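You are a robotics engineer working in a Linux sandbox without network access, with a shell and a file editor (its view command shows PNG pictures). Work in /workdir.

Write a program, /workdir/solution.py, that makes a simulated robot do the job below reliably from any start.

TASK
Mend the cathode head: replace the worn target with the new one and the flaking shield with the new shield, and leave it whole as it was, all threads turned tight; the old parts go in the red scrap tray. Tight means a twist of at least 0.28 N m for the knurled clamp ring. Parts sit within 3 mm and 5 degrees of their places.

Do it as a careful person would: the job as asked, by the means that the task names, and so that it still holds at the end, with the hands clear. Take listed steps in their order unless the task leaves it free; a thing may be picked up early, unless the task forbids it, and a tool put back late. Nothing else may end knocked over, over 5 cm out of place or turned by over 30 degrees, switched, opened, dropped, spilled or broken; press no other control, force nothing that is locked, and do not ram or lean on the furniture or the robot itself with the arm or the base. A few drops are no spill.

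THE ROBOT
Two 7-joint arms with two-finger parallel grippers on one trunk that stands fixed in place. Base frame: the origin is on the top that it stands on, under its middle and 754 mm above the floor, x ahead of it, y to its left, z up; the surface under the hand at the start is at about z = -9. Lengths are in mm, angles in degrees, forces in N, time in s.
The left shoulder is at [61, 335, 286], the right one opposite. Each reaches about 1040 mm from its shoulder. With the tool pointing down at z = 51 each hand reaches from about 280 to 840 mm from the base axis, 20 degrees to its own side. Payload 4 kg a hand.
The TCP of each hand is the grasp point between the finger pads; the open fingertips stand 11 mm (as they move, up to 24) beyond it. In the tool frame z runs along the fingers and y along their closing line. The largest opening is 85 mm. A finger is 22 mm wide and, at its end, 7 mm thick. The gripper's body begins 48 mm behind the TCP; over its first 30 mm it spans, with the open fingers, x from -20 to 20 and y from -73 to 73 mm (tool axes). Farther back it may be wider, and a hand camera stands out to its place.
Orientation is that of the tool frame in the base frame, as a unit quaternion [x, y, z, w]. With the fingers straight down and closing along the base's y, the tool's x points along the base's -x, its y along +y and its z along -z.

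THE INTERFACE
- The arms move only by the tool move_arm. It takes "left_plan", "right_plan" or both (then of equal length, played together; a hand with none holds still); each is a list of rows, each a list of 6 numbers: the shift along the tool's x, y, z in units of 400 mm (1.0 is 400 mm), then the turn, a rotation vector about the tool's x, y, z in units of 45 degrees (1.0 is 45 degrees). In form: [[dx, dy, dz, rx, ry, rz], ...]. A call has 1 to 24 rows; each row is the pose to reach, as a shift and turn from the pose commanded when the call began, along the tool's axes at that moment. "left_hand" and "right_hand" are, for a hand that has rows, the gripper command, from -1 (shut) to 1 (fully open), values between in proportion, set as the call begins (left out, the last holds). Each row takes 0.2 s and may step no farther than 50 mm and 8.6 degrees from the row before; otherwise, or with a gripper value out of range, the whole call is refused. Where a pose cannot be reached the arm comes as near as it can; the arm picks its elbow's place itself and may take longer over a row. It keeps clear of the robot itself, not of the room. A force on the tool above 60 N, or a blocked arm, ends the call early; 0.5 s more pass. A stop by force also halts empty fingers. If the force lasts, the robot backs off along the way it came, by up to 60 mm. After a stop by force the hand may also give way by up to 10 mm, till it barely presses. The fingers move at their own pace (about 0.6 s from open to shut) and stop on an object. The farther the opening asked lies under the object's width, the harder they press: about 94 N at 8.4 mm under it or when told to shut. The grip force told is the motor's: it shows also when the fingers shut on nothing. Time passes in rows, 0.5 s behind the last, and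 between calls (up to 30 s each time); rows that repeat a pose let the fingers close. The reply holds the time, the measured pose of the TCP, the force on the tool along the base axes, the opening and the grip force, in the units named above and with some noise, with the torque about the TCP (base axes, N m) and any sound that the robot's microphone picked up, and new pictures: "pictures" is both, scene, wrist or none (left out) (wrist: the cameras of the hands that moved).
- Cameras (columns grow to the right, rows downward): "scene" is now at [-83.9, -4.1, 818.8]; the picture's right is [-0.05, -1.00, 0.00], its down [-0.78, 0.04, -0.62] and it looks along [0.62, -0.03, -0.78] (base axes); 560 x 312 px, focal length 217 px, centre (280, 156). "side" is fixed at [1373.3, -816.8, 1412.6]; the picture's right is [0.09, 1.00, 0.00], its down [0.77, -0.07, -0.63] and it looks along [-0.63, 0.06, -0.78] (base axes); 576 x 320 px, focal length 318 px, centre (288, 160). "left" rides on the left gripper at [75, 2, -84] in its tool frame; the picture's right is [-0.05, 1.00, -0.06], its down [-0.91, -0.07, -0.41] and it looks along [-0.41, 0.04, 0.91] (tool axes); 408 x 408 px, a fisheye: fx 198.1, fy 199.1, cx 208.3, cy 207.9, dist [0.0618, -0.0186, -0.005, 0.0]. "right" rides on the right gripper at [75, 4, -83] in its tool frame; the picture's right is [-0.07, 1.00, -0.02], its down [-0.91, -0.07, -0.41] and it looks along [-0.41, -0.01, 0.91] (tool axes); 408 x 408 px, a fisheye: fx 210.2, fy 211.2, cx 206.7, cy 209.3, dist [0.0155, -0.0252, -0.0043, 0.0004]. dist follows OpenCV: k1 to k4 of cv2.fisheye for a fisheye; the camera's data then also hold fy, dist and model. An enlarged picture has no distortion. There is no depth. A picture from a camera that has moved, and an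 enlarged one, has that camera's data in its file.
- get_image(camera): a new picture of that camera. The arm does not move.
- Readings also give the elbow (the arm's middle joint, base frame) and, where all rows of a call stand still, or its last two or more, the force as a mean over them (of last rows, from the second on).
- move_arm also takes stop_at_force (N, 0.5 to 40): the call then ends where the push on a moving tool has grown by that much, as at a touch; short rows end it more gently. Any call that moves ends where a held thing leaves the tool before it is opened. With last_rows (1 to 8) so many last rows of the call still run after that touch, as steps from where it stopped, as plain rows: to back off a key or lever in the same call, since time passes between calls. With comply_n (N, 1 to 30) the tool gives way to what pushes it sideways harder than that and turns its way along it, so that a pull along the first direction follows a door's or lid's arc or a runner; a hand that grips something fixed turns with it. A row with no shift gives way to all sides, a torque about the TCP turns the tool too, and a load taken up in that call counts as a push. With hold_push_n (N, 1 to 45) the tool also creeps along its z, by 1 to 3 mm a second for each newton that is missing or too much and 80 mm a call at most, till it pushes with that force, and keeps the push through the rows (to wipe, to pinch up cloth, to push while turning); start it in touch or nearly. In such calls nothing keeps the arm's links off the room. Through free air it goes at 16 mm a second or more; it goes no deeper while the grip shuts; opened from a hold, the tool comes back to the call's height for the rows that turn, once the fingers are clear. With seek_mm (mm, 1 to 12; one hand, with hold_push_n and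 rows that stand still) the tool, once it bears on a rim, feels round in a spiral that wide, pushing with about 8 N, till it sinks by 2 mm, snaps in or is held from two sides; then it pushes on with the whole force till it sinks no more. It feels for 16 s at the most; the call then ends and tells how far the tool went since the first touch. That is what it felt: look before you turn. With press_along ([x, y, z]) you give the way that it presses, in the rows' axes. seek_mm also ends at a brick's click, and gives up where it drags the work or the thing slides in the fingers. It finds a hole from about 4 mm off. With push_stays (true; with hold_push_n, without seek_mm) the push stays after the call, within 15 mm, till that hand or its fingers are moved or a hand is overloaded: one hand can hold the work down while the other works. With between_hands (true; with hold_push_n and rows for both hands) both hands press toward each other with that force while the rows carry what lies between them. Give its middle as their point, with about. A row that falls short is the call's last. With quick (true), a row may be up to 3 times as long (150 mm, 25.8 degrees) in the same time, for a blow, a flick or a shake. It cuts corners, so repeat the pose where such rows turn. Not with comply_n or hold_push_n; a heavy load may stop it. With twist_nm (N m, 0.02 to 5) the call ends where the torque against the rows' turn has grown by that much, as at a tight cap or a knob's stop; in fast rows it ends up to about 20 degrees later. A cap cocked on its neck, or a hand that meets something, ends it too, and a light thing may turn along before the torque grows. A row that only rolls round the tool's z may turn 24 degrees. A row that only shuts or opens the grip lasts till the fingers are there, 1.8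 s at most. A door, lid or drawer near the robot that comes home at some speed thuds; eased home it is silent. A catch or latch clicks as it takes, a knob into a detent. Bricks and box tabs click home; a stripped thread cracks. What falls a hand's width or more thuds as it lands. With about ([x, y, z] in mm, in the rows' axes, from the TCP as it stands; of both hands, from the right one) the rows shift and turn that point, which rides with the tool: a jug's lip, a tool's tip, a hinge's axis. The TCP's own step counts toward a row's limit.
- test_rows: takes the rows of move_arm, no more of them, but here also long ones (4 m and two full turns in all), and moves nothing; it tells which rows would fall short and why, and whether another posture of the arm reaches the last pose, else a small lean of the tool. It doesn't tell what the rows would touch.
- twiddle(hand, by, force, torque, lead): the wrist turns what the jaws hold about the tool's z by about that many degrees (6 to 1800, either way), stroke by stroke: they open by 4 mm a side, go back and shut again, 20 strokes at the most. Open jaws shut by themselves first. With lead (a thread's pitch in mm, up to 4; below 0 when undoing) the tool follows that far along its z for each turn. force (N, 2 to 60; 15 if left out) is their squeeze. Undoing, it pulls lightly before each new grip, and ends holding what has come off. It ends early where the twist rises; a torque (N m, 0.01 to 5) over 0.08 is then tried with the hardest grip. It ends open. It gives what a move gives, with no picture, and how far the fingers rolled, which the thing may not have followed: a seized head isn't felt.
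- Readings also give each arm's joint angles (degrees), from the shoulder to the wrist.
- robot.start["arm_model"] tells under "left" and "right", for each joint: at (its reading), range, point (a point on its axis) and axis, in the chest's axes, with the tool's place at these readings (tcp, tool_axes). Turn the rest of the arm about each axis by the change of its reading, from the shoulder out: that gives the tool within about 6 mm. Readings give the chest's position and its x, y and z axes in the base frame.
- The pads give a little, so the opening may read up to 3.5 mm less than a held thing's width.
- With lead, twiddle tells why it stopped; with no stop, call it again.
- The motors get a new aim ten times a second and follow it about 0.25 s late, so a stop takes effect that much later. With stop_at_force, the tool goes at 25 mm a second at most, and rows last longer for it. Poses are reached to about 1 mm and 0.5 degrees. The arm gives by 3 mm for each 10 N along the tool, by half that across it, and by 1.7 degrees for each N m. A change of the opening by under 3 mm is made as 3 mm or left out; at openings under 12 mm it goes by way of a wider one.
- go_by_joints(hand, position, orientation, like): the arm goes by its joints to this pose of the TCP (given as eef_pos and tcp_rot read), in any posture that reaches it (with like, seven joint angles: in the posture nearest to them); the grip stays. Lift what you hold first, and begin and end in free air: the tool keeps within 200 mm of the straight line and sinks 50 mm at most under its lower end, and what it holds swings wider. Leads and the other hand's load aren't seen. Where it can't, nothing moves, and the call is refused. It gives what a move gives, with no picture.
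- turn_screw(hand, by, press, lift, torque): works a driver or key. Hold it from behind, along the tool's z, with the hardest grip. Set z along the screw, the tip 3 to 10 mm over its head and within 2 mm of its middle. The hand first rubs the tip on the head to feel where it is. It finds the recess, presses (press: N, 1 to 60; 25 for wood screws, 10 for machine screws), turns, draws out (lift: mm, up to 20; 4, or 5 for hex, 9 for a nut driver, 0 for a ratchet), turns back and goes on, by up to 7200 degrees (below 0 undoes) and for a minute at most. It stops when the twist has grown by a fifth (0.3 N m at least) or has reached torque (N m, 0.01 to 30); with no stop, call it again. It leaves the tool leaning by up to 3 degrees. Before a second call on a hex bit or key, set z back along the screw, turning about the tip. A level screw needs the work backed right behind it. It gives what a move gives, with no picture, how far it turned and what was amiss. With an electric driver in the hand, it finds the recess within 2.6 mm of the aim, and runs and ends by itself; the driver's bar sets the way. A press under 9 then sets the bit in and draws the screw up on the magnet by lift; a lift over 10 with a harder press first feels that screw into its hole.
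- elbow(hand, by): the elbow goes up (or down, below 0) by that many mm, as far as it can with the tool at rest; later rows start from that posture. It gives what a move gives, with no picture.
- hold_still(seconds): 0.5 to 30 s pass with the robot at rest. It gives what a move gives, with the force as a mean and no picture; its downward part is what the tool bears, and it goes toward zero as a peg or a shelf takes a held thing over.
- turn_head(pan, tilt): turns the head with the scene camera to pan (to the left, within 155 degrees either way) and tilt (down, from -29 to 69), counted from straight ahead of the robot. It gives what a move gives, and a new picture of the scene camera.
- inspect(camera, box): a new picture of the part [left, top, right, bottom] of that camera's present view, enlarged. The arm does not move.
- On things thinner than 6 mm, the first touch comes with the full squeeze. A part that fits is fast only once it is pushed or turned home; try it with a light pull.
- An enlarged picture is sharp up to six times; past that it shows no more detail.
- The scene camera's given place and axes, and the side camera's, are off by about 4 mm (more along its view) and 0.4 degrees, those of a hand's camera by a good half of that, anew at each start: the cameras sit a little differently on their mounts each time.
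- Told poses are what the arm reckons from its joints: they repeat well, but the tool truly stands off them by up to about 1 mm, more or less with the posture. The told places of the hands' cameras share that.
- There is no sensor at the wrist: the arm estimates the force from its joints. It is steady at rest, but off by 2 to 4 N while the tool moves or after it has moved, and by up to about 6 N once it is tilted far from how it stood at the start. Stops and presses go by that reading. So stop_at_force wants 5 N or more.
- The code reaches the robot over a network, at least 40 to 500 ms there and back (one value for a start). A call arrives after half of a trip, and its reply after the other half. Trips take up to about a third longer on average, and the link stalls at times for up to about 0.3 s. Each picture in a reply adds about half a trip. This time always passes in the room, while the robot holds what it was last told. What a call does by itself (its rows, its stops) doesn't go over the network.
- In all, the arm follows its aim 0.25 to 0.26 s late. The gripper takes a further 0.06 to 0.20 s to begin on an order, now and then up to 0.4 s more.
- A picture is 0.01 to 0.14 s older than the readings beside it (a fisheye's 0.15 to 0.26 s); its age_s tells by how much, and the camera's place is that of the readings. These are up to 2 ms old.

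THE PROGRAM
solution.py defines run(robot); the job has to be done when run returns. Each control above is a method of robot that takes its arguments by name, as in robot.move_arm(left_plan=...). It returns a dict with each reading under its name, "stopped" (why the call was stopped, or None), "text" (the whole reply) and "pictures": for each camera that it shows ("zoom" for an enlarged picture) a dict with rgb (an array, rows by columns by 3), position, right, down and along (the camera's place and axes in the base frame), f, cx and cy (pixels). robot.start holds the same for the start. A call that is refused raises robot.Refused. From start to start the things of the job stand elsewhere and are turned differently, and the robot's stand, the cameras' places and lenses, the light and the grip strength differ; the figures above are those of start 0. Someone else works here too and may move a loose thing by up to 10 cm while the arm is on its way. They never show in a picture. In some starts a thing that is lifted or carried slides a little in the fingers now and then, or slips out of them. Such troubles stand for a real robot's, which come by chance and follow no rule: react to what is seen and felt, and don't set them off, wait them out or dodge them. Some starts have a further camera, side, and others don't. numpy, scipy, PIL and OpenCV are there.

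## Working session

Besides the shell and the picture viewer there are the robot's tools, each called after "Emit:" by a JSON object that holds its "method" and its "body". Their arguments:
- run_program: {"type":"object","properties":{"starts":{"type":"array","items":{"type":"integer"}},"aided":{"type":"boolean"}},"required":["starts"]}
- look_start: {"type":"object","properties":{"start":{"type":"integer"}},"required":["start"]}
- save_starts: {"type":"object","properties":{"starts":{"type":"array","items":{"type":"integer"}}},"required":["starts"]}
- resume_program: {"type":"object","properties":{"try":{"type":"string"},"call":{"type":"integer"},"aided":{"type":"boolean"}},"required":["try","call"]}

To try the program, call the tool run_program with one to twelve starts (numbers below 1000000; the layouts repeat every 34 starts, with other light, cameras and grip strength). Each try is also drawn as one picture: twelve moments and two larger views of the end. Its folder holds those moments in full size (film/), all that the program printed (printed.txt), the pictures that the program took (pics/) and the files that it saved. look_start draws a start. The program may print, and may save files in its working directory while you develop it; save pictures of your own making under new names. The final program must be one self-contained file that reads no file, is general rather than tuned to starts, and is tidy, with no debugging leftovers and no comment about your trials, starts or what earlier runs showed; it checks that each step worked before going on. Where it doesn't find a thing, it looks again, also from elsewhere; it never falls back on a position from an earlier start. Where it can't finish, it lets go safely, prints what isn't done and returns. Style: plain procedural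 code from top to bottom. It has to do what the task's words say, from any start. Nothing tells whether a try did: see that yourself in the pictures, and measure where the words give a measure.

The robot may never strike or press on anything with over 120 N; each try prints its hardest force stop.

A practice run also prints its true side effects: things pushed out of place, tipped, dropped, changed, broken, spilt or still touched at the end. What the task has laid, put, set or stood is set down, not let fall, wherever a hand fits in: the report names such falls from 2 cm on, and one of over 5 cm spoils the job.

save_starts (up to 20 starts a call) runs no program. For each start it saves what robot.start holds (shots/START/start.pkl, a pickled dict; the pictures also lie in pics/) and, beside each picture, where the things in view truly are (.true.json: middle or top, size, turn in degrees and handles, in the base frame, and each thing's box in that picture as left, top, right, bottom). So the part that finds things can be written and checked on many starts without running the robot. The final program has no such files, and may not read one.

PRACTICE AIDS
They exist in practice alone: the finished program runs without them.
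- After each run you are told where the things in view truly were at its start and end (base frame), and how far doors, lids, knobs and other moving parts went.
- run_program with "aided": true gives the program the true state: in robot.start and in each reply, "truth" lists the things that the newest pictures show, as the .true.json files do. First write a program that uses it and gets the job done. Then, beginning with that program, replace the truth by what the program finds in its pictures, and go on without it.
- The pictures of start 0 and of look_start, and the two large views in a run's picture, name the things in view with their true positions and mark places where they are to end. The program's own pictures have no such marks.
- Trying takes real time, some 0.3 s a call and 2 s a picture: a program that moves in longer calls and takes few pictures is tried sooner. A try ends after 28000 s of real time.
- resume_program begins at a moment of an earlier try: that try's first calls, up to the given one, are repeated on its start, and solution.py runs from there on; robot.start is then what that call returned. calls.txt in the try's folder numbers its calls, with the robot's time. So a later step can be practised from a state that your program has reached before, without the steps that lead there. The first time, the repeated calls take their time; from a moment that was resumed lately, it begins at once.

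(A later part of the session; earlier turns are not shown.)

```bash
cd /workdir && wc -l src/*.py && cat src/a_motion.py src/b_vision.py
```

```text
  192 src/a_motion.py
  252 src/b_vision.py
  239 src/c_look.py
  159 src/d_plan.py
  209 src/e_handle.py
  109 src/f_ring.py
   62 src/g_run.py
 1222 total
import cv2
import numpy as np
from scipy.optimize import least_squares
from scipy.spatial.transform import Rotation

UP = np.array([0.0, 0.0, 1.0])
HANDS = ("left", "right")
WRIST = 309.5
REACH = (246.0, 731.0)
PARK_Z, HIGH_Z = 480.0, 380.0

W = {}


class Stuck(Exception):
    """The job can't go on."""


class Setback(Exception):
    """A step went wrong and may be tried again."""


def unit(v):
    return v / np.linalg.norm(v)


def flat(v):
    return np.array([v[0], v[1], 0.0])


def apart(a, b):
    return float(np.hypot(a[0] - b[0], a[1] - b[1]))


def heading(degrees):
    return np.array([np.cos(np.radians(degrees)), np.sin(np.radians(degrees)), 0.0])


def bearing(v):
    return float(np.degrees(np.arctan2(v[1], v[0])))


def wrap(degrees):
    return (degrees + 180.0) % 360.0 - 180.0


def angle(a, b):
    return float(np.degrees(np.arccos(np.clip(a @ b, -1.0, 1.0))))


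def turn(vector):
    return cv2.Rodrigues(np.radians(np.asarray(vector, float)))[0]


def turn_of(matrix):
    return Rotation.from_matrix(matrix).as_rotvec(degrees=True)


def swing(a, b):
    """The shortest turn, as a rotation vector, that takes direction a to direction b."""
    axis = np.cross(a, b)
    size = np.linalg.norm(axis)
    return (axis / size if size > 1e-9 else heading(0)) * angle(a, b)


def frame(azimuth, lean=0.0):
    """Tool axes: fingers down, camera toward azimuth, fingers leaning toward the camera's side."""
    x = heading(azimuth)
    return np.column_stack([x, np.cross(-UP, x), -UP]) @ turn([0, lean, 0])


def lean_and_azimuth(R):
    lean = swing(-UP, R[:, 2])
    return lean, bearing(turn(-lean) @ R[:, 0])


def pose(hand):
    reply = W["reply"]
    return np.array(reply[hand + "_eef_pos"], float), Rotation.from_quat(reply[hand + "_tcp_rot"]).as_matrix()


def opening(hand):
    return float(W["reply"][hand + "_gripper_width"])


def tip(width):
    """How far the fingertips stand beyond the TCP at this opening."""
    return float(np.interp(width, [0, 20, 37, 50, 60, 72, 85], [24, 24, 22.8, 20.8, 18.9, 15.6, 10.8]))


def shoulder(hand):
    return W["shoulder"][hand]


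def to_wrist(hand, p, R):
    return p - WRIST * R[:, 2] - shoulder(hand)


def roll_of(hand, p, R):
    return wrap(lean_and_azimuth(R)[1] - bearing(to_wrist(hand, p, R)))


def within_reach(hand, p, R):
    """R, leaned as little as is needed for the arm to reach p."""
    for _ in range(120):
        arm = to_wrist(hand, p, R)
        length = np.linalg.norm(arm)
        if REACH[0] <= length <= REACH[1]:
            break
        R = turn(np.cross(unit(flat(arm)), UP) * (0.5 if length > REACH[1] else -0.5)) @ R
    return R


def note(reply):
    W["reply"] = reply
    W["heard"] += str(reply.get("heard", ""))
    return reply


def rows_through(start, poses):
    """The poses, with others put between those that lie too far apart for one row."""
    rows = []
    for (p0, R0), (p1, R1) in zip([start] + poses, poses):
        shift, change = np.linalg.norm(p1 - p0), turn_of(R0.T @ R1)
        only_rolls = np.hypot(change[0], change[1]) < 0.01 and shift < 0.1
        count = int(max(shift / 48, np.linalg.norm(change) / (23.5 if only_rolls else 8.3))) + 1
        rows += [(p0 + t * (p1 - p0), R0 @ turn(t * change)) for t in np.arange(1, count + 1) / count]
    return rows


def play(hand, poses, width=None, lag=3.0, **options):
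    """Runs the poses as rows, and keeps track of the commanded pose. Tells why it stopped, or None."""
    W["parked"].discard(hand)
    poses = rows_through(W["aim"][hand], poses)
    for first in range(0, len(poses), 24):
        part = poses[first:first + 24]
        p0, R0 = W["aim"][hand]
        order = {hand + "_plan": [np.r_[R0.T @ (p - p0) / 400, turn_of(R0.T @ R) / 45].tolist() for p, R in part]}
        if width is not None and first == 0:
            order[hand + "_hand"] = float(np.clip(width / 42.5 - 1, -1, 1))
        reply = note(W["robot"].move_arm(**order, **options))
        (p, R), (p1, R1) = pose(hand), part[-1]
        arrived = np.linalg.norm(p - p1) < lag and np.linalg.norm(turn_of(R.T @ R1)) < 0.7 * lag
        W["aim"][hand] = (p1, R1) if arrived and not reply["stopped"] and "hold_push_n" not in options else (p, R)
        if reply["stopped"]:
            return reply["stopped"]
    return None


def line(hand, p1, R1, step, start=None):
    """Poses along a straight line, rolling the way that keeps the wrist off its stops."""
    p0, R0 = start or W["aim"][hand]
    (lean0, azimuth0), (lean1, azimuth1) = lean_and_azimuth(R0), lean_and_azimuth(R1)
    sweep = wrap(bearing(to_wrist(hand, p1, R1)) - bearing(to_wrist(hand, p0, R0)))
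    spin = sweep + roll_of(hand, p1, R1) - roll_of(hand, p0, R0)
    count = int(max(np.linalg.norm(p1 - p0) / step, np.hypot(spin, np.linalg.norm(lean1 - lean0)) / 6.5)) + 1
    poses = []
    for t in np.arange(1, count + 1) / count:
        p = p0 + t * (p1 - p0)
        poses.append((p, within_reach(hand, p, turn(lean0 + t * (lean1 - lean0)) @ frame(azimuth0 + t * spin))))
    return poses


def go(hand, p, R=None, step=35.0, width=None, rest=0, **options):
    poses = line(hand, np.asarray(p, float), W["aim"][hand][1] if R is None else R, step)
    return play(hand, poses + poses[-1:] * rest, width, **options)


def fingers(hand, width):
    play(hand, [W["aim"][hand]], width)


def high_over(hand, p):
    out = flat(p - shoulder(hand))
    return flat(shoulder(hand)) + unit(out) * np.clip(np.linalg.norm(out), 280, 590) + HIGH_Z * UP


def park(hand):
    if hand in W["parked"]:
        return
    go(hand, high_over(hand, pose(hand)[0]))
    outward = 35.0 if hand == "left" else -35.0
    p, R = flat(shoulder(hand)) + 330 * heading(outward) + PARK_Z * UP, frame(outward)
    try:
        note(W["robot"].go_by_joints(hand=hand, position=p.tolist(), like=[-35, 4, 0, 70, 0, 106, 0],
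                                     orientation=Rotation.from_matrix(R).as_quat().tolist()))
        W["aim"][hand] = (p, R) if np.linalg.norm(pose(hand)[0] - p) < 3 else pose(hand)
    except W["robot"].Refused:
        go(hand, p, R)
    W["parked"].add(hand)


# Shapes at scale 1. A part's pose is the middle of its top face and its axis (the head's: the flange's top).
# Faces, the top one and then the foot: colour, the radii at which it is read, and the circles that are seen there.
# A circle: radius, depth under the face, sign of the brightness step outward (0: either), weight.
SHIELD_TOP, SHIELD_FOOT = [(20.4, 0, 0, 1), (29.5, 1.05, 0, 0.4)], [(27.3, 0, 0, 1), (29.5, 0, 0, 1)]
TARGET_FOOT = ("copper", [4, 10, 15], [(19.05, 0, 0, 1)])
SHAPES = {
    "head": dict(radius=72.0, height=14.0, faces=[("steel", [56, 67], [(63.0, 0, 1, 1), (59.6, 0, -1, 1)])]),
    "flaking shield": dict(radius=29.5, height=45.0, faces=[("gold", [22.3, 27], SHIELD_TOP),
                                                            ("gold", [24, 28], SHIELD_FOOT)]),
    "new shield": dict(radius=29.5, height=45.0, faces=[("steel", [22.3, 27], SHIELD_TOP),
                                                        ("steel", [24, 28], SHIELD_FOOT)]),
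    "clamp ring": dict(radius=25.0, height=22.0, faces=[("gold", [19, 23], [(16.94, 0, 0, 1), (25.1, 0.45, 0, 0.6)]),
                                                        ("gold", [22, 23.5], [(21.5, 0, 0, 1), (25.1, 0.45, 0, 1)])]),
    "worn target": dict(radius=19.0, height=11.0, faces=[
        ("gold", [3, 16.7], [(14.5, 0, 1, 1), (6.05, 0, -1, 1), (19.05, 0, 0, 0.4)]), TARGET_FOOT]),
    "new target": dict(radius=19.0, height=11.0, faces=[("gold", [4, 10, 15], [(19.05, 0, 0, 1)]), TARGET_FOOT]),
}


def shape(name, key):
    return SHAPES[name][key] * W["scale"]


def middle_of(name, top, axis):
    return top - axis * shape(name, "height") / 2


def half_height(name, axis):
    """How far a part with this axis reaches above and below its middle."""
    return shape(name, "radius") * np.hypot(axis[0], axis[1]) + shape(name, "height") * abs(axis[2]) / 2


def axes_of(picture):
    u, _, v = np.linalg.svd(np.column_stack([picture["right"], picture["down"], picture["along"]]))
    return u @ v


def trimmed(view, trim):
    return dict(view, p=view["p"] + view["R"] @ trim[:3], R=view["R"] @ turn(trim[3:6]))


def view_of(picture, camera):
    """A pinhole picture, evened in colour and brightness, with the camera's corrected place."""
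    rgb = cv2.GaussianBlur(picture["rgb"].astype(np.float32), (0, 0), 0.8) * W["balance"].astype(np.float32)
    view = dict(rgb=rgb * (100 / max(float(rgb.mean()), 1.0)), p=np.array(picture["position"], float),
                R=axes_of(picture), f=picture["f"], centre=np.array([picture["cx"], picture["cy"]]) - 0.5)
    return trimmed(view, W["trim"].get(camera, np.zeros(6)))


def project(view, points):
    q = (points - view["p"]) @ view["R"]
    return q[..., :2] / np.maximum(q[..., 2:], 1.0) * view["f"] + view["centre"]


def sample(image, pixels, outside=np.nan):
    return cv2.remap(image, pixels.astype(np.float32), None, cv2.INTER_LINEAR, borderValue=(outside,) * 4)


def pixel_size(view, point):
    return max((point - view["p"]) @ view["R"][:, 2], 30.0) / view["f"]


def spokes(axis, count):
    """Unit vectors all round the axis (or round each of several)."""
    a = np.cross(axis, [0.8, 0.31, -0.51])
    a /= np.linalg.norm(a, axis=-1, keepdims=True)
    t = np.arange(count)[:, None] * 2 * np.pi / count
    return np.cos(t) * a[..., None, :] + np.sin(t) * np.cross(axis, a)[..., None, :]


def trace(view, circles, top, axis, width):
    """Edge points near the expected circles: their rays in the camera's axes, and the circle of each."""
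    rays, owners = [], []
    pixel = pixel_size(view, top)
    count = int(width / pixel * 4) + 3
    across = np.arange(-count, count + 1) * pixel / 4
    for circle in circles:
        radius, depth, sign = circle[0] * W["scale"], circle[1] * W["scale"], circle[2]
        pixels = project(view, top - depth * axis + spokes(axis, 120)[:, None] * (radius + across)[:, None])
        colours = sample(view["rgb"], pixels)
        step = colours[:, 4:] - colours[:, :-4]
        strength = np.nan_to_num(sign * step.sum(2) / 1.7 if sign else np.linalg.norm(step, axis=2))
        strength = cv2.GaussianBlur(strength, (7, 1), 0)
        peak = (strength[:, 1:-1] > strength[:, :-2]) & (strength[:, 1:-1] >= strength[:, 2:])
        merit = peak * np.sqrt(np.maximum(strength[:, 1:-1], 0)) * (1 - 0.5 * (across[3:-3] / width) ** 2)
        rows, best = np.arange(120), merit.argmax(1)
        clear = peak[rows, best] & (strength[rows, best + 1] > 2.5)
        found = (pixels[rows, best + 3][clear] - view["centre"]) / view["f"]
        rays.append(np.column_stack([found, np.ones(len(found))]))
        owners += [circle] * len(found)
    return np.vstack(rays), np.array(owners).reshape(-1, 4)


def misfit(view, edges, top, axis, scale):
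    rays, middles = edges[0] @ view["R"].T, top - edges[1][:, 1:2] * scale * axis
    hits = view["p"] + rays * ((middles - view["p"]) @ axis / np.minimum(rays @ axis, -0.02))[:, None]
    return np.linalg.norm(hits - middles, axis=1) - edges[1][:, 0] * scale


def solve(residuals, x, spread, tolerance, rounds=6):
    """Robust least squares. residuals(x) gives errors and weights; spread is how far each unknown may be from 0."""
    for _ in range(rounds):
        errors, weights = residuals(x)
        slope = np.column_stack([(residuals(x + 0.01 * e)[0] - errors) / 0.01 for e in np.eye(len(x))])
        weighted = slope.T * (weights / (tolerance ** 2 + errors ** 2) ** 2 * tolerance ** 2)
        x = x - np.linalg.solve(weighted @ slope + np.diag(spread ** -2.0), weighted @ errors + x * spread ** -2.0)
    return x


def fit(view, circles, top, axis, width=3.0, tilt_spread=10.0):
    """The pose that lays the circles on the picture's edges, and the share of them that is confirmed."""
    pixel = pixel_size(view, top)
    fine = max(0.7, 1.6 * pixel)
    for band in np.geomspace(max(width, fine), fine, 4):
        edges, sides = trace(view, circles, top, axis, band), spokes(axis, 4)[:2]
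        if len(edges[1]) < 20:
            return top, axis, 0.0

        def residuals(x):
            return misfit(view, edges, top + x[:3], turn(x[3:] @ sides) @ axis, W["scale"]), edges[1][:, 3]

        x = solve(residuals, np.zeros(5), np.array([4, 4, 4, tilt_spread, tilt_spread], float), band / 2.2)
        top, axis = top + x[:3], turn(x[3:] @ sides) @ axis
    errors = misfit(view, trace(view, circles, top, axis, 2 * fine), top, axis, W["scale"])
    return top, axis, float(np.sum(np.abs(errors) < 0.45 * fine)) / (120 * len(circles))


def polish(view, circles, fitted, usual, tilt_spread):
    """A middling fit may have caught on a neighbouring edge: the best of it and of fine fits begun all round it."""
    top, axis, quality = fitted
    if not 0.28 < quality < 0.85:
        return fitted
    ray = unit(top - view["p"])
    nudges = np.vstack([0 * UP, spokes(ray, 4), 2 * ray, -2 * ray]) * max(1.0, 2 * pixel_size(view, top))
    start = usual if angle(axis, usual) < 20 else axis
    return max([fitted] + [fit(view, circles, top + nudge, start, 1.0, tilt_spread) for nudge in nudges], key=lambda f: f[2])


def likeliest(view, circles, tops, axes, step, count):
    """Of many supposed poses, the few distinct ones whose circles run best along the picture's edges."""
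    blur = max(0.45 * step / pixel_size(view, tops.mean(0)), 0.5)
    smooth = cv2.GaussianBlur(view["rgb"], (0, 0), 0.5 * blur)
    gx, gy = (cv2.Sobel(smooth, cv2.CV_32F, *order, scale=0.125 * max(blur, 1)) for order in ((1, 0), (0, 1)))
    grain = cv2.GaussianBlur(np.dstack([(gx * gx - gy * gy).sum(2), (2 * gx * gy).sum(2), (gx * gx + gy * gy).sum(2)]),
                             (0, 0), blur)
    grain = np.ascontiguousarray(grain[..., :2] / (grain[..., 2:] + 40))
    scores = np.zeros(len(tops))
    for first in range(0, len(tops), 8000):
        some = slice(first, first + 8000)
        outward = spokes(axes[some], 24)
        for radius, *_ in circles:
            pixels = project(view, tops[some, None] + outward * radius * W["scale"])
            along = np.roll(pixels, 1, 1) - np.roll(pixels, -1, 1)
            u, v, seen = along[..., 0], along[..., 1], sample(grain, pixels, 0)
            scores[some] += (((v * v - u * u) * seen[..., 0] - 2 * u * v * seen[..., 1]) / (u * u + v * v + 1e-9)).mean(1)
    chosen = []
    while len(chosen) < count and scores.max() > 0.08 * len(circles):
        k = scores.argmax()
        chosen.append((tops[k], axes[k]))
        scores[(np.linalg.norm(tops - tops[k], axis=1) < 5 * step) & (axes @ axes[k] > 0.96)] = -1
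    return chosen


def has_colour(colour, pixels):
    red = pixels[..., 0] + 1
    green, blue = pixels[..., 1] / red, pixels[..., 2] / red
    if colour == "red":
        return (green < 0.5) & (blue < 0.55) & (blue > 0.6 * green) & (red > 25)
    if colour == "blue":
        return (green > 1.15) & (blue > 1.35)
    if colour == "steel":
        return (abs(green - 1.05) < 0.19) & (abs(blue - 1.08) < 0.28) & (red > 30)
    if colour == "copper":
        return (abs(green - 0.48) < 0.17) & (blue < 0.8 * green) & (red > 25)
    return (abs(green - 0.8) < 0.22) & (blue < 0.62 * green) & (red > 25)


def face_pixels(view, face, middles, normals, count):
    rings = [middles[:, None] + spokes(normals, count) * radius * W["scale"] for radius in face[1]]
    pixels = project(view, np.concatenate(rings, 1))
    return np.concatenate([sample(view["rgb"], pixels[k:k + 30000], 0) for k in range(0, len(pixels), 30000)])


def colour_share(view, face, middles, normals, count):
    return has_colour(face[0], face_pixels(view, face, middles, normals, count)).mean(1) if len(middles) else np.zeros(0)


def recognise(view, name, guess, shifts, axes, step, least=0.55):
    """The poses of a part that the picture confirms, the best first: near the guess so shifted, with these axes."""
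    share, tilt_spread = (0.3, 0.3) if name == "head" else (0.65, 10.0)
    found = []
    for face, sign in zip(SHAPES[name]["faces"], (1, -1)):
        depth = shape(name, "height") * (sign < 0)
        middles = guess[0] - depth * guess[1] + shifts
        normals = sign * axes[sign * axes @ unit(view["p"] - middles.mean(0)) > 0.25]
        if not len(normals):
            continue
        middles = middles[colour_share(view, face, middles, unit(normals.mean(0))[None], 5) > 0.17]
        middles, normals = np.repeat(middles, len(normals), 0), np.tile(normals, (len(middles), 1))
        keep = colour_share(view, face, middles, normals, 5) > 0.6 * share
        starts = likeliest(view, face[2], middles[keep], normals[keep], step, 8) if keep.any() else []
        fits = sorted((fit(view, face[2], *start, 1.3 * step, tilt_spread) for start in starts), key=lambda f: -f[2])
        if name != "head":
            fits[:3] = [polish(view, face[2], fitted, sign * guess[1], tilt_spread) for fitted in fits[:3]]
        for middle, normal, quality in fits:
            if quality > least and colour_share(view, face, middle[None], normal[None], 24)[0] > share:
                found.append((middle + sign * depth * normal, sign * normal, quality))
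    return sorted(found, key=lambda f: angle(f[1], guess[1]) / 900 - f[2])


def grid(reach, step):
    ticks = np.arange(-int(reach / step), int(reach / step) + 1) * step
    points = np.stack(np.meshgrid(ticks, ticks, [0.0]), -1).reshape(-1, 3)
    return points[np.linalg.norm(points, axis=1) <= reach]


def cone(axis, spread):
    """Directions about 12 degrees apart, all round the axis and up to this far from it."""
    return np.array([turn(side * tilt) @ axis for tilt in np.arange(0, spread + 1, 12.0)
                     for side in spokes(axis, int(1.5 + 28 * np.sin(np.radians(tilt))))])


def patches(views, colour, centre, reach, heights, step, thin=False):
    """Rectangles (middle, long and short half side, bearing) round what has this colour at all these heights.
    With thin, narrow strips count too where they hang together with a broad area."""
    ticks = np.arange(-reach, reach, step)
    ground = np.stack(np.meshgrid(ticks, ticks, [0.0]), -1)[:, :, 0] + flat(centre)
    common = np.ones(ground.shape[:2], np.uint8)
    for z in heights:
        seen = np.any([has_colour(colour, sample(v["rgb"], project(v, ground + z * UP), 0)) for v in views], 0)
        pieces = cv2.connectedComponents(seen.astype(np.uint8))[1]
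        seen = cv2.morphologyEx(seen.astype(np.uint8), cv2.MORPH_OPEN, np.ones((2 * int(5 / step) + 1,) * 2, np.uint8))
        if thin:
            seen = np.isin(pieces, pieces[seen > 0]).astype(np.uint8)
        for outline in cv2.findContours(seen, cv2.RETR_EXTERNAL, cv2.CHAIN_APPROX_SIMPLE)[0]:
            cv2.fillPoly(seen, [cv2.convexHull(outline) if colour == "red" else outline], 1)
        common &= seen
    found = []
    for outline in cv2.findContours(common, cv2.RETR_EXTERNAL, cv2.CHAIN_APPROX_SIMPLE)[0]:
        middle, sides, degrees = cv2.minAreaRect(outline)
        if cv2.contourArea(outline) > 0.6 * sides[0] * sides[1] > 0:
            found.append(dict(middle=ground[0, 0] + flat(middle) * step, half=(np.sort(sides)[::-1] + 1) * step / 2,
                              bearing=degrees if sides[0] > sides[1] else degrees + 90))
    return sorted(found, key=lambda box: -box["half"].prod())


def outside(box, points):
    """How far the points lie outside a rectangle, seen from above; below 0 inside it."""
    sides = np.column_stack([heading(box["bearing"]), heading(box["bearing"] + 90)])
    return (np.abs((points - box["middle"]) @ sides) - box["half"]).max(-1)
```

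```bash
cd /workdir && cat src/c_look.py src/d_plan.py
```

```text
# Heights over the flange at scale 1: of each part's top in its place, and of the post's rim.
SEATS = {"flaking shield": 45.1, "new shield": 45.1, "clamp ring": 40.1, "worn target": 37.0, "new target": 37.0}
POST_TOP, POST_RADIUS, BOARD_THICKNESS, TRAY_FLOOR, TRAY_RIM = 28.0, 21.0, 8.5, 4.0, 20.0


def begin(robot):
    start = robot.start
    W.clear()
    W.update(robot=robot, reply=start, parked=set(), lens={}, mount={}, shoulder={}, aim={}, trim={}, at={},
             scale=1.0, balance=np.ones(3), floor=0.0, hand=None, held=None, surveys=0, heard="", twist=0.0,
             mounted={"flaking shield", "clamp ring", "worn target"})
    for hand in HANDS:
        p, R = W["aim"][hand] = pose(hand)
        joints = np.array(start["arm_model"][hand]["point"], float)
        W["shoulder"][hand] = np.array(start["chest position"], float) + flat(joints[0]) + joints[1][2] * UP
        lens = W["lens"][hand] = start["pictures"][hand]
        W["mount"][hand] = (R.T @ (lens["position"] - p), R.T @ axes_of(lens))


def top_of(name):
    return W["at"][name][0]


def record(name, top, axis):
    W["at"][name] = (top, axis)
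    if name == "head":
        W["at"].update({part: (top + axis * SEATS[part] * W["scale"], axis) for part in W["mounted"]})


def on_board(name, place):
    """Where a part's top is when it stands on the board at this place."""
    return flat(place) + (W["floor"] + shape(name, "height")) * UP


def survey():
    """Enlarged pictures of the bench from the scene camera, which looks another way each time."""
    for hand in HANDS:
        park(hand)
    pan, tilt = ((-8, 56), (4, 52), (-24, 60), (18, 58))[W["surveys"] % 4]
    W["surveys"] += 1
    rows, columns = note(W["robot"].turn_head(pan=pan, tilt=tilt))["pictures"]["scene"]["rgb"].shape[:2]
    boxes = [np.array([u, v, u + 1 / 3, v + 1 / 3]) * [columns, rows, columns, rows]
             for v in (0.08, 0.33, 0.58) for u in (0.2, 0.47)]
    pictures = [W["robot"].inspect(camera="scene", box=box.astype(int).tolist())["pictures"]["zoom"] for box in boxes]
    if not W["trim"]:
        pixels = np.concatenate([picture["rgb"][::4, ::4].reshape(-1, 3) for picture in pictures])
        white = np.median(pixels[pixels.min(1) >= np.percentile(pixels.min(1), 80)], 0)
        W["balance"] = white.mean() / white
    return [view_of(picture, "scene") for picture in pictures]


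def trays_in(views, near, reach):
    heights = [W["floor"], W["floor"] + TRAY_RIM]
    return [box for thin in (True, False) for box in patches(views, "red", near, reach, heights, 2.5, thin)
            if 58 < box["half"][0] < 115 and 40 < box["half"][1] < 85]


def likeliest_place(views, name):
    """Where the scene camera most likely shows this part standing, as (merit, top), in a list of one or none."""
    near, axes = on_board(name, W["board"]["middle"]), cone(UP, 0 if name == "head" else 12)
    places = [(quality - max(outside(W["board"], top), 0) / 700, top) for view in views
              for top, axis, quality in recognise(view, name, (near, UP), grid(520, 3.0), axes, 3.0, 0.4)
              if abs(top[2] - near[2]) < 30 and axis[2] > 0.85 and (name == "head" or apart(top, top_of("head")) > 85)]
    return sorted(places, key=lambda place: -place[0])[:1]


def find_kit():
    """A first, rough idea of where the board, the head, the tray and the new parts are."""
    for _ in range(4):
        views = survey()
        boards = patches(views, "blue", 600 * heading(0), 850, [W["floor"]], 4.0)
        boards = [box for box in boards if 200 < box["half"][0] < 550 and 90 < box["half"][1] < 260]
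        if not boards:
            continue
        W["board"], heads = boards[0], []
        for W["scale"] in (0.94, 0.98, 1.02, 1.06):
            heads += [(merit, top, W["scale"]) for merit, top in likeliest_place(views, "head")]
        trays = trays_in(views, W["board"]["middle"], 500)
        if not heads or not trays:
            continue
        W["tray"] = trays[0]
        _, top, W["scale"] = max(heads, key=lambda f: f[0])
        record("head", top, UP)
        for name in ("new target", "new shield"):
            for _, place in likeliest_place(views, name):
                record(name, place, UP)
        return
    raise Stuck("the head or the scrap tray is nowhere to be seen")


def close_up(hand, point, radius):
    """An enlarged picture from a hand's camera of the ball of this radius round the point."""
    (p, R), (offset, axes), lens = pose(hand), W["mount"][hand], W["lens"][hand]
    q = (point - p - R @ offset) @ R @ axes
    off = np.arctan2(np.hypot(q[0], q[1]), q[2])
    middle = [lens["cx"], lens["cy"]] + lens["f"] * unit(q[:2]) * off * np.polyval(np.r_[lens["dist"][::-1], 1], off ** 2)
    half = np.clip(lens["f"] * np.arctan2(radius, np.linalg.norm(q)), 34, 135)
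    u, v = np.clip(middle, half + 25, lens["rgb"].shape[0] - half - 25)
    reply = W["robot"].inspect(camera=hand, box=[int(u - half), int(v - half), int(u + half), int(v + half)])
    return view_of(reply["pictures"]["zoom"], hand)


def may_lie(name, top, axis, slack):
    """Whether a part could rest so: on something, and not inside the post or another part."""
    middle, head = middle_of(name, top, axis), top_of("head")
    over = middle[2] - half_height(name, axis) - W["floor"]
    highest = 58 if apart(middle, head) < 45 else 20 if apart(middle, head) < 95 or outside(W["tray"], middle) < 15 else 0
    lowest = 44 * W["scale"] if "target" in name and apart(middle, head) < 20 else -BOARD_THICKNESS - slack
    others = [middle_of(other, *W["at"][other]) for other in set(W["at"]) - W["mounted"] - {name, "head"}]
    return lowest - 9 * (axis[2] > 0) < over < highest + slack and all(np.linalg.norm(middle - m) > 18 for m in others)


def spot_in(view, name, guess, reach, spread=24):
    """Records the part's pose if the picture shows it within reach of the guess, tilted from it by spread at most."""
    slack = 6 + 0.03 * np.linalg.norm(guess[0] - view["p"]) + 22 * (W["hand"] not in W["trim"])
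    if name == "head":
        found = [f for f in recognise(view, name, guess, grid(reach, 3.0), UP[None], 3.0, 0.3)
                 if -slack < f[0][2] - on_board(name, f[0])[2] < slack + 12]
    else:
        step, least = (2.5, 0.55) if reach < 60 else (3.0, 0.62)
        found = [f for f in recognise(view, name, guess, grid(reach, step), cone(guess[1], spread), step, least)
                 if may_lie(name, f[0], f[1], slack)]
    if found:
        record(name, *found[0][:2])
    return bool(found)


def spot(hand, name, reach):
    view = close_up(hand, middle_of(name, *W["at"][name]), reach + shape(name, "radius") + shape(name, "height") / 3)
    return spot_in(view, name, W["at"][name], reach)


def rise(hand):
    """Takes the hand straight up till it is over all that stands on the board."""
    p = W["aim"][hand][0]
    if p[2] < W["floor"] + 95:
        go(hand, flat(p) + (W["floor"] + 100) * UP, step=15)


def look_down_on(hand, point, side=0):
    """Aims the hand's camera at the point from high up: from above it, or aslant from one side or the other."""
    rise(hand)
    outward = bearing(point - shoulder(hand))
    aside = heading(outward + side * (135 if apart(point, shoulder(hand)) > 420 else 45)) * 300 * abs(side)
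    p = high_over(hand, point + aside - 50 * heading(outward))
    R = frame(bearing(p - shoulder(hand)))
    for _ in range(3):
        R = turn(swing(R[:, 2], unit(point - p - R @ W["mount"][hand][0]))) @ R
    go(hand, p, R, rest=3)


def sight(hand, name):
    """Finds a thing from high up: where it was last seen, or else lying any way up, anywhere on or round the board."""
    board, places = W["board"], []
    if name in W["at"]:
        look_down_on(hand, top_of(name))
        if spot(hand, name, 40) or spot(hand, name, 130):
            return
        places = [flat(top_of(name))]
    places += [board["middle"] + along * heading(board["bearing"]) + across * heading(board["bearing"] + 90)
               for along in (0, -240, 240) for across in (0, -240, 240)]
    for place in sorted(places, key=lambda place: apart(place, places[0])):
        guess = (on_board(name, place) + shape(name, "height") / 2 * (name != "head") * UP, UP)
        for side in (0, 1, -1):
            look_down_on(hand, guess[0], side)
            if spot_in(close_up(hand, guess[0], 165 + shape(name, "radius")), name, guess, 175, 180):
                spot(hand, name, 20)
                return
    raise Stuck(f"the {name} is nowhere to be seen")


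def sight_tray(hand):
    for side in (0, 0, 1, -1):
        look_down_on(hand, W["tray"]["middle"], side)
        trays = trays_in([close_up(hand, W["tray"]["middle"], 215)], W["tray"]["middle"], 260)
        if trays:
            W["tray"] = trays[0]
            return
        W["tray"] = (trays_in(survey(), W["board"]["middle"], 600) + [W["tray"]])[0]
    raise Stuck("the scrap tray is nowhere to be seen")


def calibrate(hand):
    """Finds the size of the parts and the true place of a hand's camera from the flange's seal, and feels its height."""
    sight(hand, "head")
    azimuth, flange, sights = bearing(top_of("head") - shoulder(hand)), SHAPES["head"]["faces"][0], []
    for back, height, roll in ((70, 220, 0), (12, 100, -110), (12, 100, 110), (12, 100, 0)):
        place = on_board("head", top_of("head")) - back * heading(azimuth) + height * UP
        go(hand, place, frame(azimuth + roll), width=85, rest=4)
        view = close_up(hand, top_of("head"), 92)
        if not spot_in(view, "head", W["at"]["head"], 20):
            raise Setback("the head is no longer where it was seen")
        sights.append((view, trace(view, flange[2], *W["at"]["head"], 1.0)))
    start, scale = top_of("head"), W["scale"]

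    def residuals(x):
        errors = [misfit(trimmed(v, x[:6]), edges, start + x[6:9], UP, scale * (1 + x[9] / 100)) for v, edges in sights]
        return np.concatenate(errors), 0.02

    x = np.zeros(10)
    for tolerance in (8.0, 3.0, 1.0, 0.5):
        x = solve(residuals, x, np.array([3, 3, 4, 0.3, 0.3, 0.3, 30, 30, 30, 6.0]), tolerance)
    if np.percentile(np.abs(residuals(x)[0]), 90) > 0.8:
        raise Setback("the views of the head disagree")
    white = np.median(face_pixels(view, flange, start[None], UP[None], 24)[0], 0)
    top, W["scale"] = start + x[6:9], scale * (1 + x[9] / 100)
    edge = top - 59 * W["scale"] * heading(azimuth) + tip(0) * UP
    go(hand, edge + 70 * UP, width=0, rest=2)
    go(hand, edge + 24 * UP, step=20)
    if not go(hand, edge - 26 * UP, step=2, stop_at_force=6):
        raise Setback("the flange was not felt")
    higher = pose(hand)[0][2] - edge[2]
    W["trim"][hand] = np.r_[x[:3] + higher * UP @ view["R"], x[3:6]]
    W["balance"] = W["balance"] * white.mean() / white
    W["floor"] = top[2] + higher - shape("head", "height")
    record("head", top + higher * UP, UP)
    rise(hand)


def persist(step, *arguments):
    """Does a step, and does it anew after a setback."""
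    for _ in range(6):
        try:
            return step(*arguments)
        except Setback as setback:
            reason = str(setback)
            print("Trying again:", reason)
    raise Stuck(reason)


def use(hand):
    """Makes this the working hand, with the other one out of the way."""
    park(HANDS[1 - HANDS.index(hand)])
    W["hand"] = hand
    if hand not in W["trim"]:
        persist(calibrate, hand)
    return hand


# How far under a part's top the pads' line crosses its axis, and how far the fingertips reach on from there.
GRIPS = {"flaking shield": (14.0, 12.0), "new shield": (12.0, 12.0), "clamp ring": (7.5, 8.0),
         "worn target": (3.0, 3.5), "new target": (3.0, 3.5)}
PLAY = 13.0


def hand_points(width):
    """Points on the outside of the fingers, the gripper and the camera, in the tool's axes."""
    w, end = width / 2, tip(width)
    layers = [(11, w, end), (11, w + 7, end), (11, w, end - 15), (11, w + 12, end - 15), (12, w + 18, end - 30),
              (20, w + 8, end - 40), (20, w + 28, end - 40), (20, w + 33, -35), (20, 66, -50), (20, 30, -50)]
    points = [(x * half, side * y, z) for half, y, z in layers for x in (-1, -0.5, 0, 0.5, 1) for side in (-1, 1)]
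    return np.array(points + [(x, y, -68) for x in (-42, 42, 70, 100) for y in (-25, 0, 25)], float)


def gaps(points, without):
    """How far each point lies beside, and how far above, each known thing; the last two are the board and the bench."""
    floor = W["floor"]
    posts = [(top_of("head") + POST_TOP * W["scale"] * UP, POST_RADIUS * W["scale"])]
    posts += [(middle_of(name, top, axis) + half_height(name, axis) * UP,
               np.hypot(shape(name, "radius"), shape(name, "height") * np.hypot(axis[0], axis[1]) / 2))
              for name, (top, axis) in W["at"].items() if name != without]
    beside = [np.hypot(points[:, 0] - top[0], points[:, 1] - top[1]) - radius for top, radius in posts]
    beside += [np.abs(outside(W["tray"], points) + 2) - 3, outside(W["board"], points) - 4, np.full(len(points), -99.0)]
    tops = [top[2] for top, _ in posts] + [floor + TRAY_RIM, floor, floor - BOARD_THICKNESS]
    return np.array(beside), points[:, 2] - np.array(tops)[:, None]


def awkwardness(hand, name, p, R):
    """The cost of a pose of the hand round a part: out of reach, rolled far, or near other things."""
    width, length, roll = 2 * shape(name, "radius"), np.linalg.norm(to_wrist(hand, p, R)), abs(roll_of(hand, p, R))
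    beside, above = gaps(p + np.vstack([hand_points(width), hand_points(width + PLAY)]) @ R.T, name)
    room = np.maximum(beside, 4 * above).min()
    strain = max(length - REACH[1] + 3, REACH[0] + 3 - length, 0)
    return 60 * (strain > 0) + strain + roll / 12 + max(roll - 135, 0) + max(roll - 165, 0) * 5 + max(8 - room, 0) * 2 + max(-room, 0) * 8


def grip_pose(name, top, axis, R):
    """The pose, turned from R as little as may be, in which the fingers close across a part."""
    depth, beyond = np.array(GRIPS[name]) * W["scale"]
    half, middle = shape(name, "height") / 2, middle_of(name, top, axis)
    R = turn(swing(R[:, 1], unit(R[:, 1] - axis * (axis @ R[:, 1])))) @ R
    end_on, side_on = -axis @ R[:, 2], abs(axis @ R[:, 0])
    tips = middle + axis * (half - depth) * np.clip(2 * end_on, -1, 1) + max(beyond, 9 * side_on) * R[:, 2]
    if abs(end_on) > 0.5:
        near_end = axis * np.sign(end_on)
        tips = tips + near_end * max(3.7 + 11 * side_on - half - (tips - middle) @ near_end, 0)
    return tips - tip(2 * shape(name, "radius")) * R[:, 2], R


def pitch_of(axis):
    """How far the hand leans from a part's axis, which is given in the tool's axes."""
    return float(np.degrees(np.arctan2(axis[0], -axis[2])))


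def tilt_cost(name, goal, tilt):
    """The cost of letting a part go while it is tilted by so much. On the board it may be turned up in two goes."""
    if tilt < 0.5:
        return 0.0
    if goal == "head":
        return 200 + tilt
    if goal == "tray":
        return 2 + min(tilt, 180 - tilt, abs(tilt - 90) + 8) * shape(name, "height") / 25
    if tilt < np.degrees(np.arctan2(2 * shape(name, "radius"), shape(name, "height"))) - 22:
        return 2 + 0.4 * tilt
    return 50 + 2 * abs(tilt - 90) if abs(tilt - 90) < 6 else 200 + tilt


def plan_placing(hand, name, held, goal, top):
    """The cost and the pose of the best way to put a held part where its top would be if it stood upright."""
    pitch, best = pitch_of(held[1]), (np.inf,)
    upright = turn(swing(turn([0, pitch, 0]) @ held[1], -UP)) @ turn([0, pitch, 0])
    leans = [lean for lean in [wrap(pitch + 90 * k) for k in range(4)] + list(range(-35, 56, 5)) if -36 <= lean <= 58]
    for cost, lean, roll in sorted((tilt_cost(name, goal, abs(wrap(pitch - lean))) + abs(roll) / 12, lean, roll)
                                   for lean in leans for roll in range(-120, 121, 15)):
        if cost < best[0]:
            R = frame(bearing(top - shoulder(hand)) + roll, lean - pitch) @ upright
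            p = top + (half_height(name, R @ held[1]) - shape(name, "height")) * UP - R @ middle_of(name, *held)
            cost += awkwardness(hand, name, p + 5 * (lean != wrap(pitch)) * UP, R) - abs(roll) / 12
            best = min(best, (cost, p, R), key=lambda choice: choice[0])
    return best


def plan_grip(hand, name, goal):
    """The cost and the pose of the best grip on a part that is to go on the head, in the tray or on the board."""
    (top, axis), place, onward, choices = W["at"][name], place_for(hand, name, goal), {}, []
    for lean in range(-33, 58, 3):
        for roll in range(-165, 166, 15):
            p, R = grip_pose(name, top, axis, frame(bearing(top - shoulder(hand)) + roll, lean))
            choices.append((awkwardness(hand, name, p, R) + abs(lean) / 20, p, R))
    best = (np.inf,)
    for cost, p, R in sorted(choices, key=lambda choice: choice[0]):
        pitch = 3 * round(pitch_of(R.T @ axis) / 3)
        cost += min(abs(pitch) * 5 / shape(name, "height"), 20)
        if cost < best[0]:
            if pitch not in onward:
                onward[pitch] = plan_placing(hand, name, (R.T @ (top - p), R.T @ axis), goal, place)[0]
            best = min(best, (cost + onward[pitch], p, R), key=lambda choice: choice[0])
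    return best


def travel(hand, p, R, width=None):
    """Goes to the pose, or to just above it, rising over what stands in the way; a load is carried low."""
    start, points, name = W["aim"][hand], hand_points(opening(hand)), None
    poses = [start] + line(hand, p, R, 14.0 if W["held"] else 28.0)
    if width is not None:
        points = np.vstack([points, hand_points(width)])
    if W["held"]:
        name, top, axis = W["held"]
        rim = top + np.vstack([spokes(axis, 12), np.zeros(3)]) * shape(name, "radius")
        points = np.vstack([points, rim, rim - axis * shape(name, "height")])
    heights = []
    for k, (q, Q) in enumerate(poses):
        beside, above = gaps(q + points @ Q.T, name)
        lift = max(9 - above[beside < 14].min(), 16 - above[-2].min())
        heights.append(q[2] + (lift if W["held"] and 0 < k < len(poses) - 1 else max(lift, 0)))
    count = np.arange(len(poses))
    heights = (np.array(heights) - (14 if W["held"] else 30) * np.abs(count[:, None] - count)).max(1)
    poses = [(flat(q) + z * UP, within_reach(hand, flat(q) + z * UP, Q)) for (q, Q), z in zip(poses, heights)]
    return play(hand, line(hand, *poses[0], 12.0) + poses[1:] + poses[-1:] * 4, width)


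def room_round(places, name):
    """How far a part at each of these places would be from the nearest other one."""
    return np.min([np.linalg.norm((places - top)[:, :2], axis=1) - shape(other, "radius")
                   for other, (top, _) in W["at"].items() if other != name], 0) - shape(name, "radius")


def place_in_tray(hand, name):
    """The first part goes to the tray's far end, so that the leaning hand has room for the second."""
    places = on_board(name, W["tray"]["middle"]) + TRAY_FLOOR * UP + grid(90, 3.0)
    far = np.linalg.norm((places - shoulder(hand))[:, :2], axis=1)
    merit = np.minimum(-outside(W["tray"], places) - shape(name, "radius"), 19) - 0.4 * np.maximum(far - 965, 0)
    merit += np.minimum(room_round(places, name), 10) + 0.3 * np.minimum(room_round(places, name), 36)
    if name == "flaking shield":
        merit += 0.05 * far + 0.15 * np.abs((places - W["tray"]["middle"]) @ heading(W["tray"]["bearing"]))
    else:
        merit -= 0.05 * far
    return places[merit.argmax()]


def place_aside(hand, name):
    """A free place on the board, near the head and in easy reach."""
    places = on_board(name, top_of("head")) + grid(320, 8.0)
    far = np.linalg.norm((places - shoulder(hand))[:, :2], axis=1)
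    room = np.minimum(room_round(places, name), outside(W["tray"], places) - shape(name, "radius"))
    merit = np.minimum(room, 55) + np.minimum(-outside(W["board"], places), 85) * 0.8
    merit -= 0.1 * np.linalg.norm(places - top_of("head"), axis=1) + np.maximum(far - 690, 0) + np.maximum(290 - far, 0)
    return places[merit.argmax()]


def seat_of(name):
    return top_of("head") + W["at"]["head"][1] * SEATS[name] * W["scale"]


def place_for(hand, name, goal):
    return seat_of(name) if goal == "head" else place_in_tray(hand, name) if goal == "tray" else place_aside(hand, name)
```

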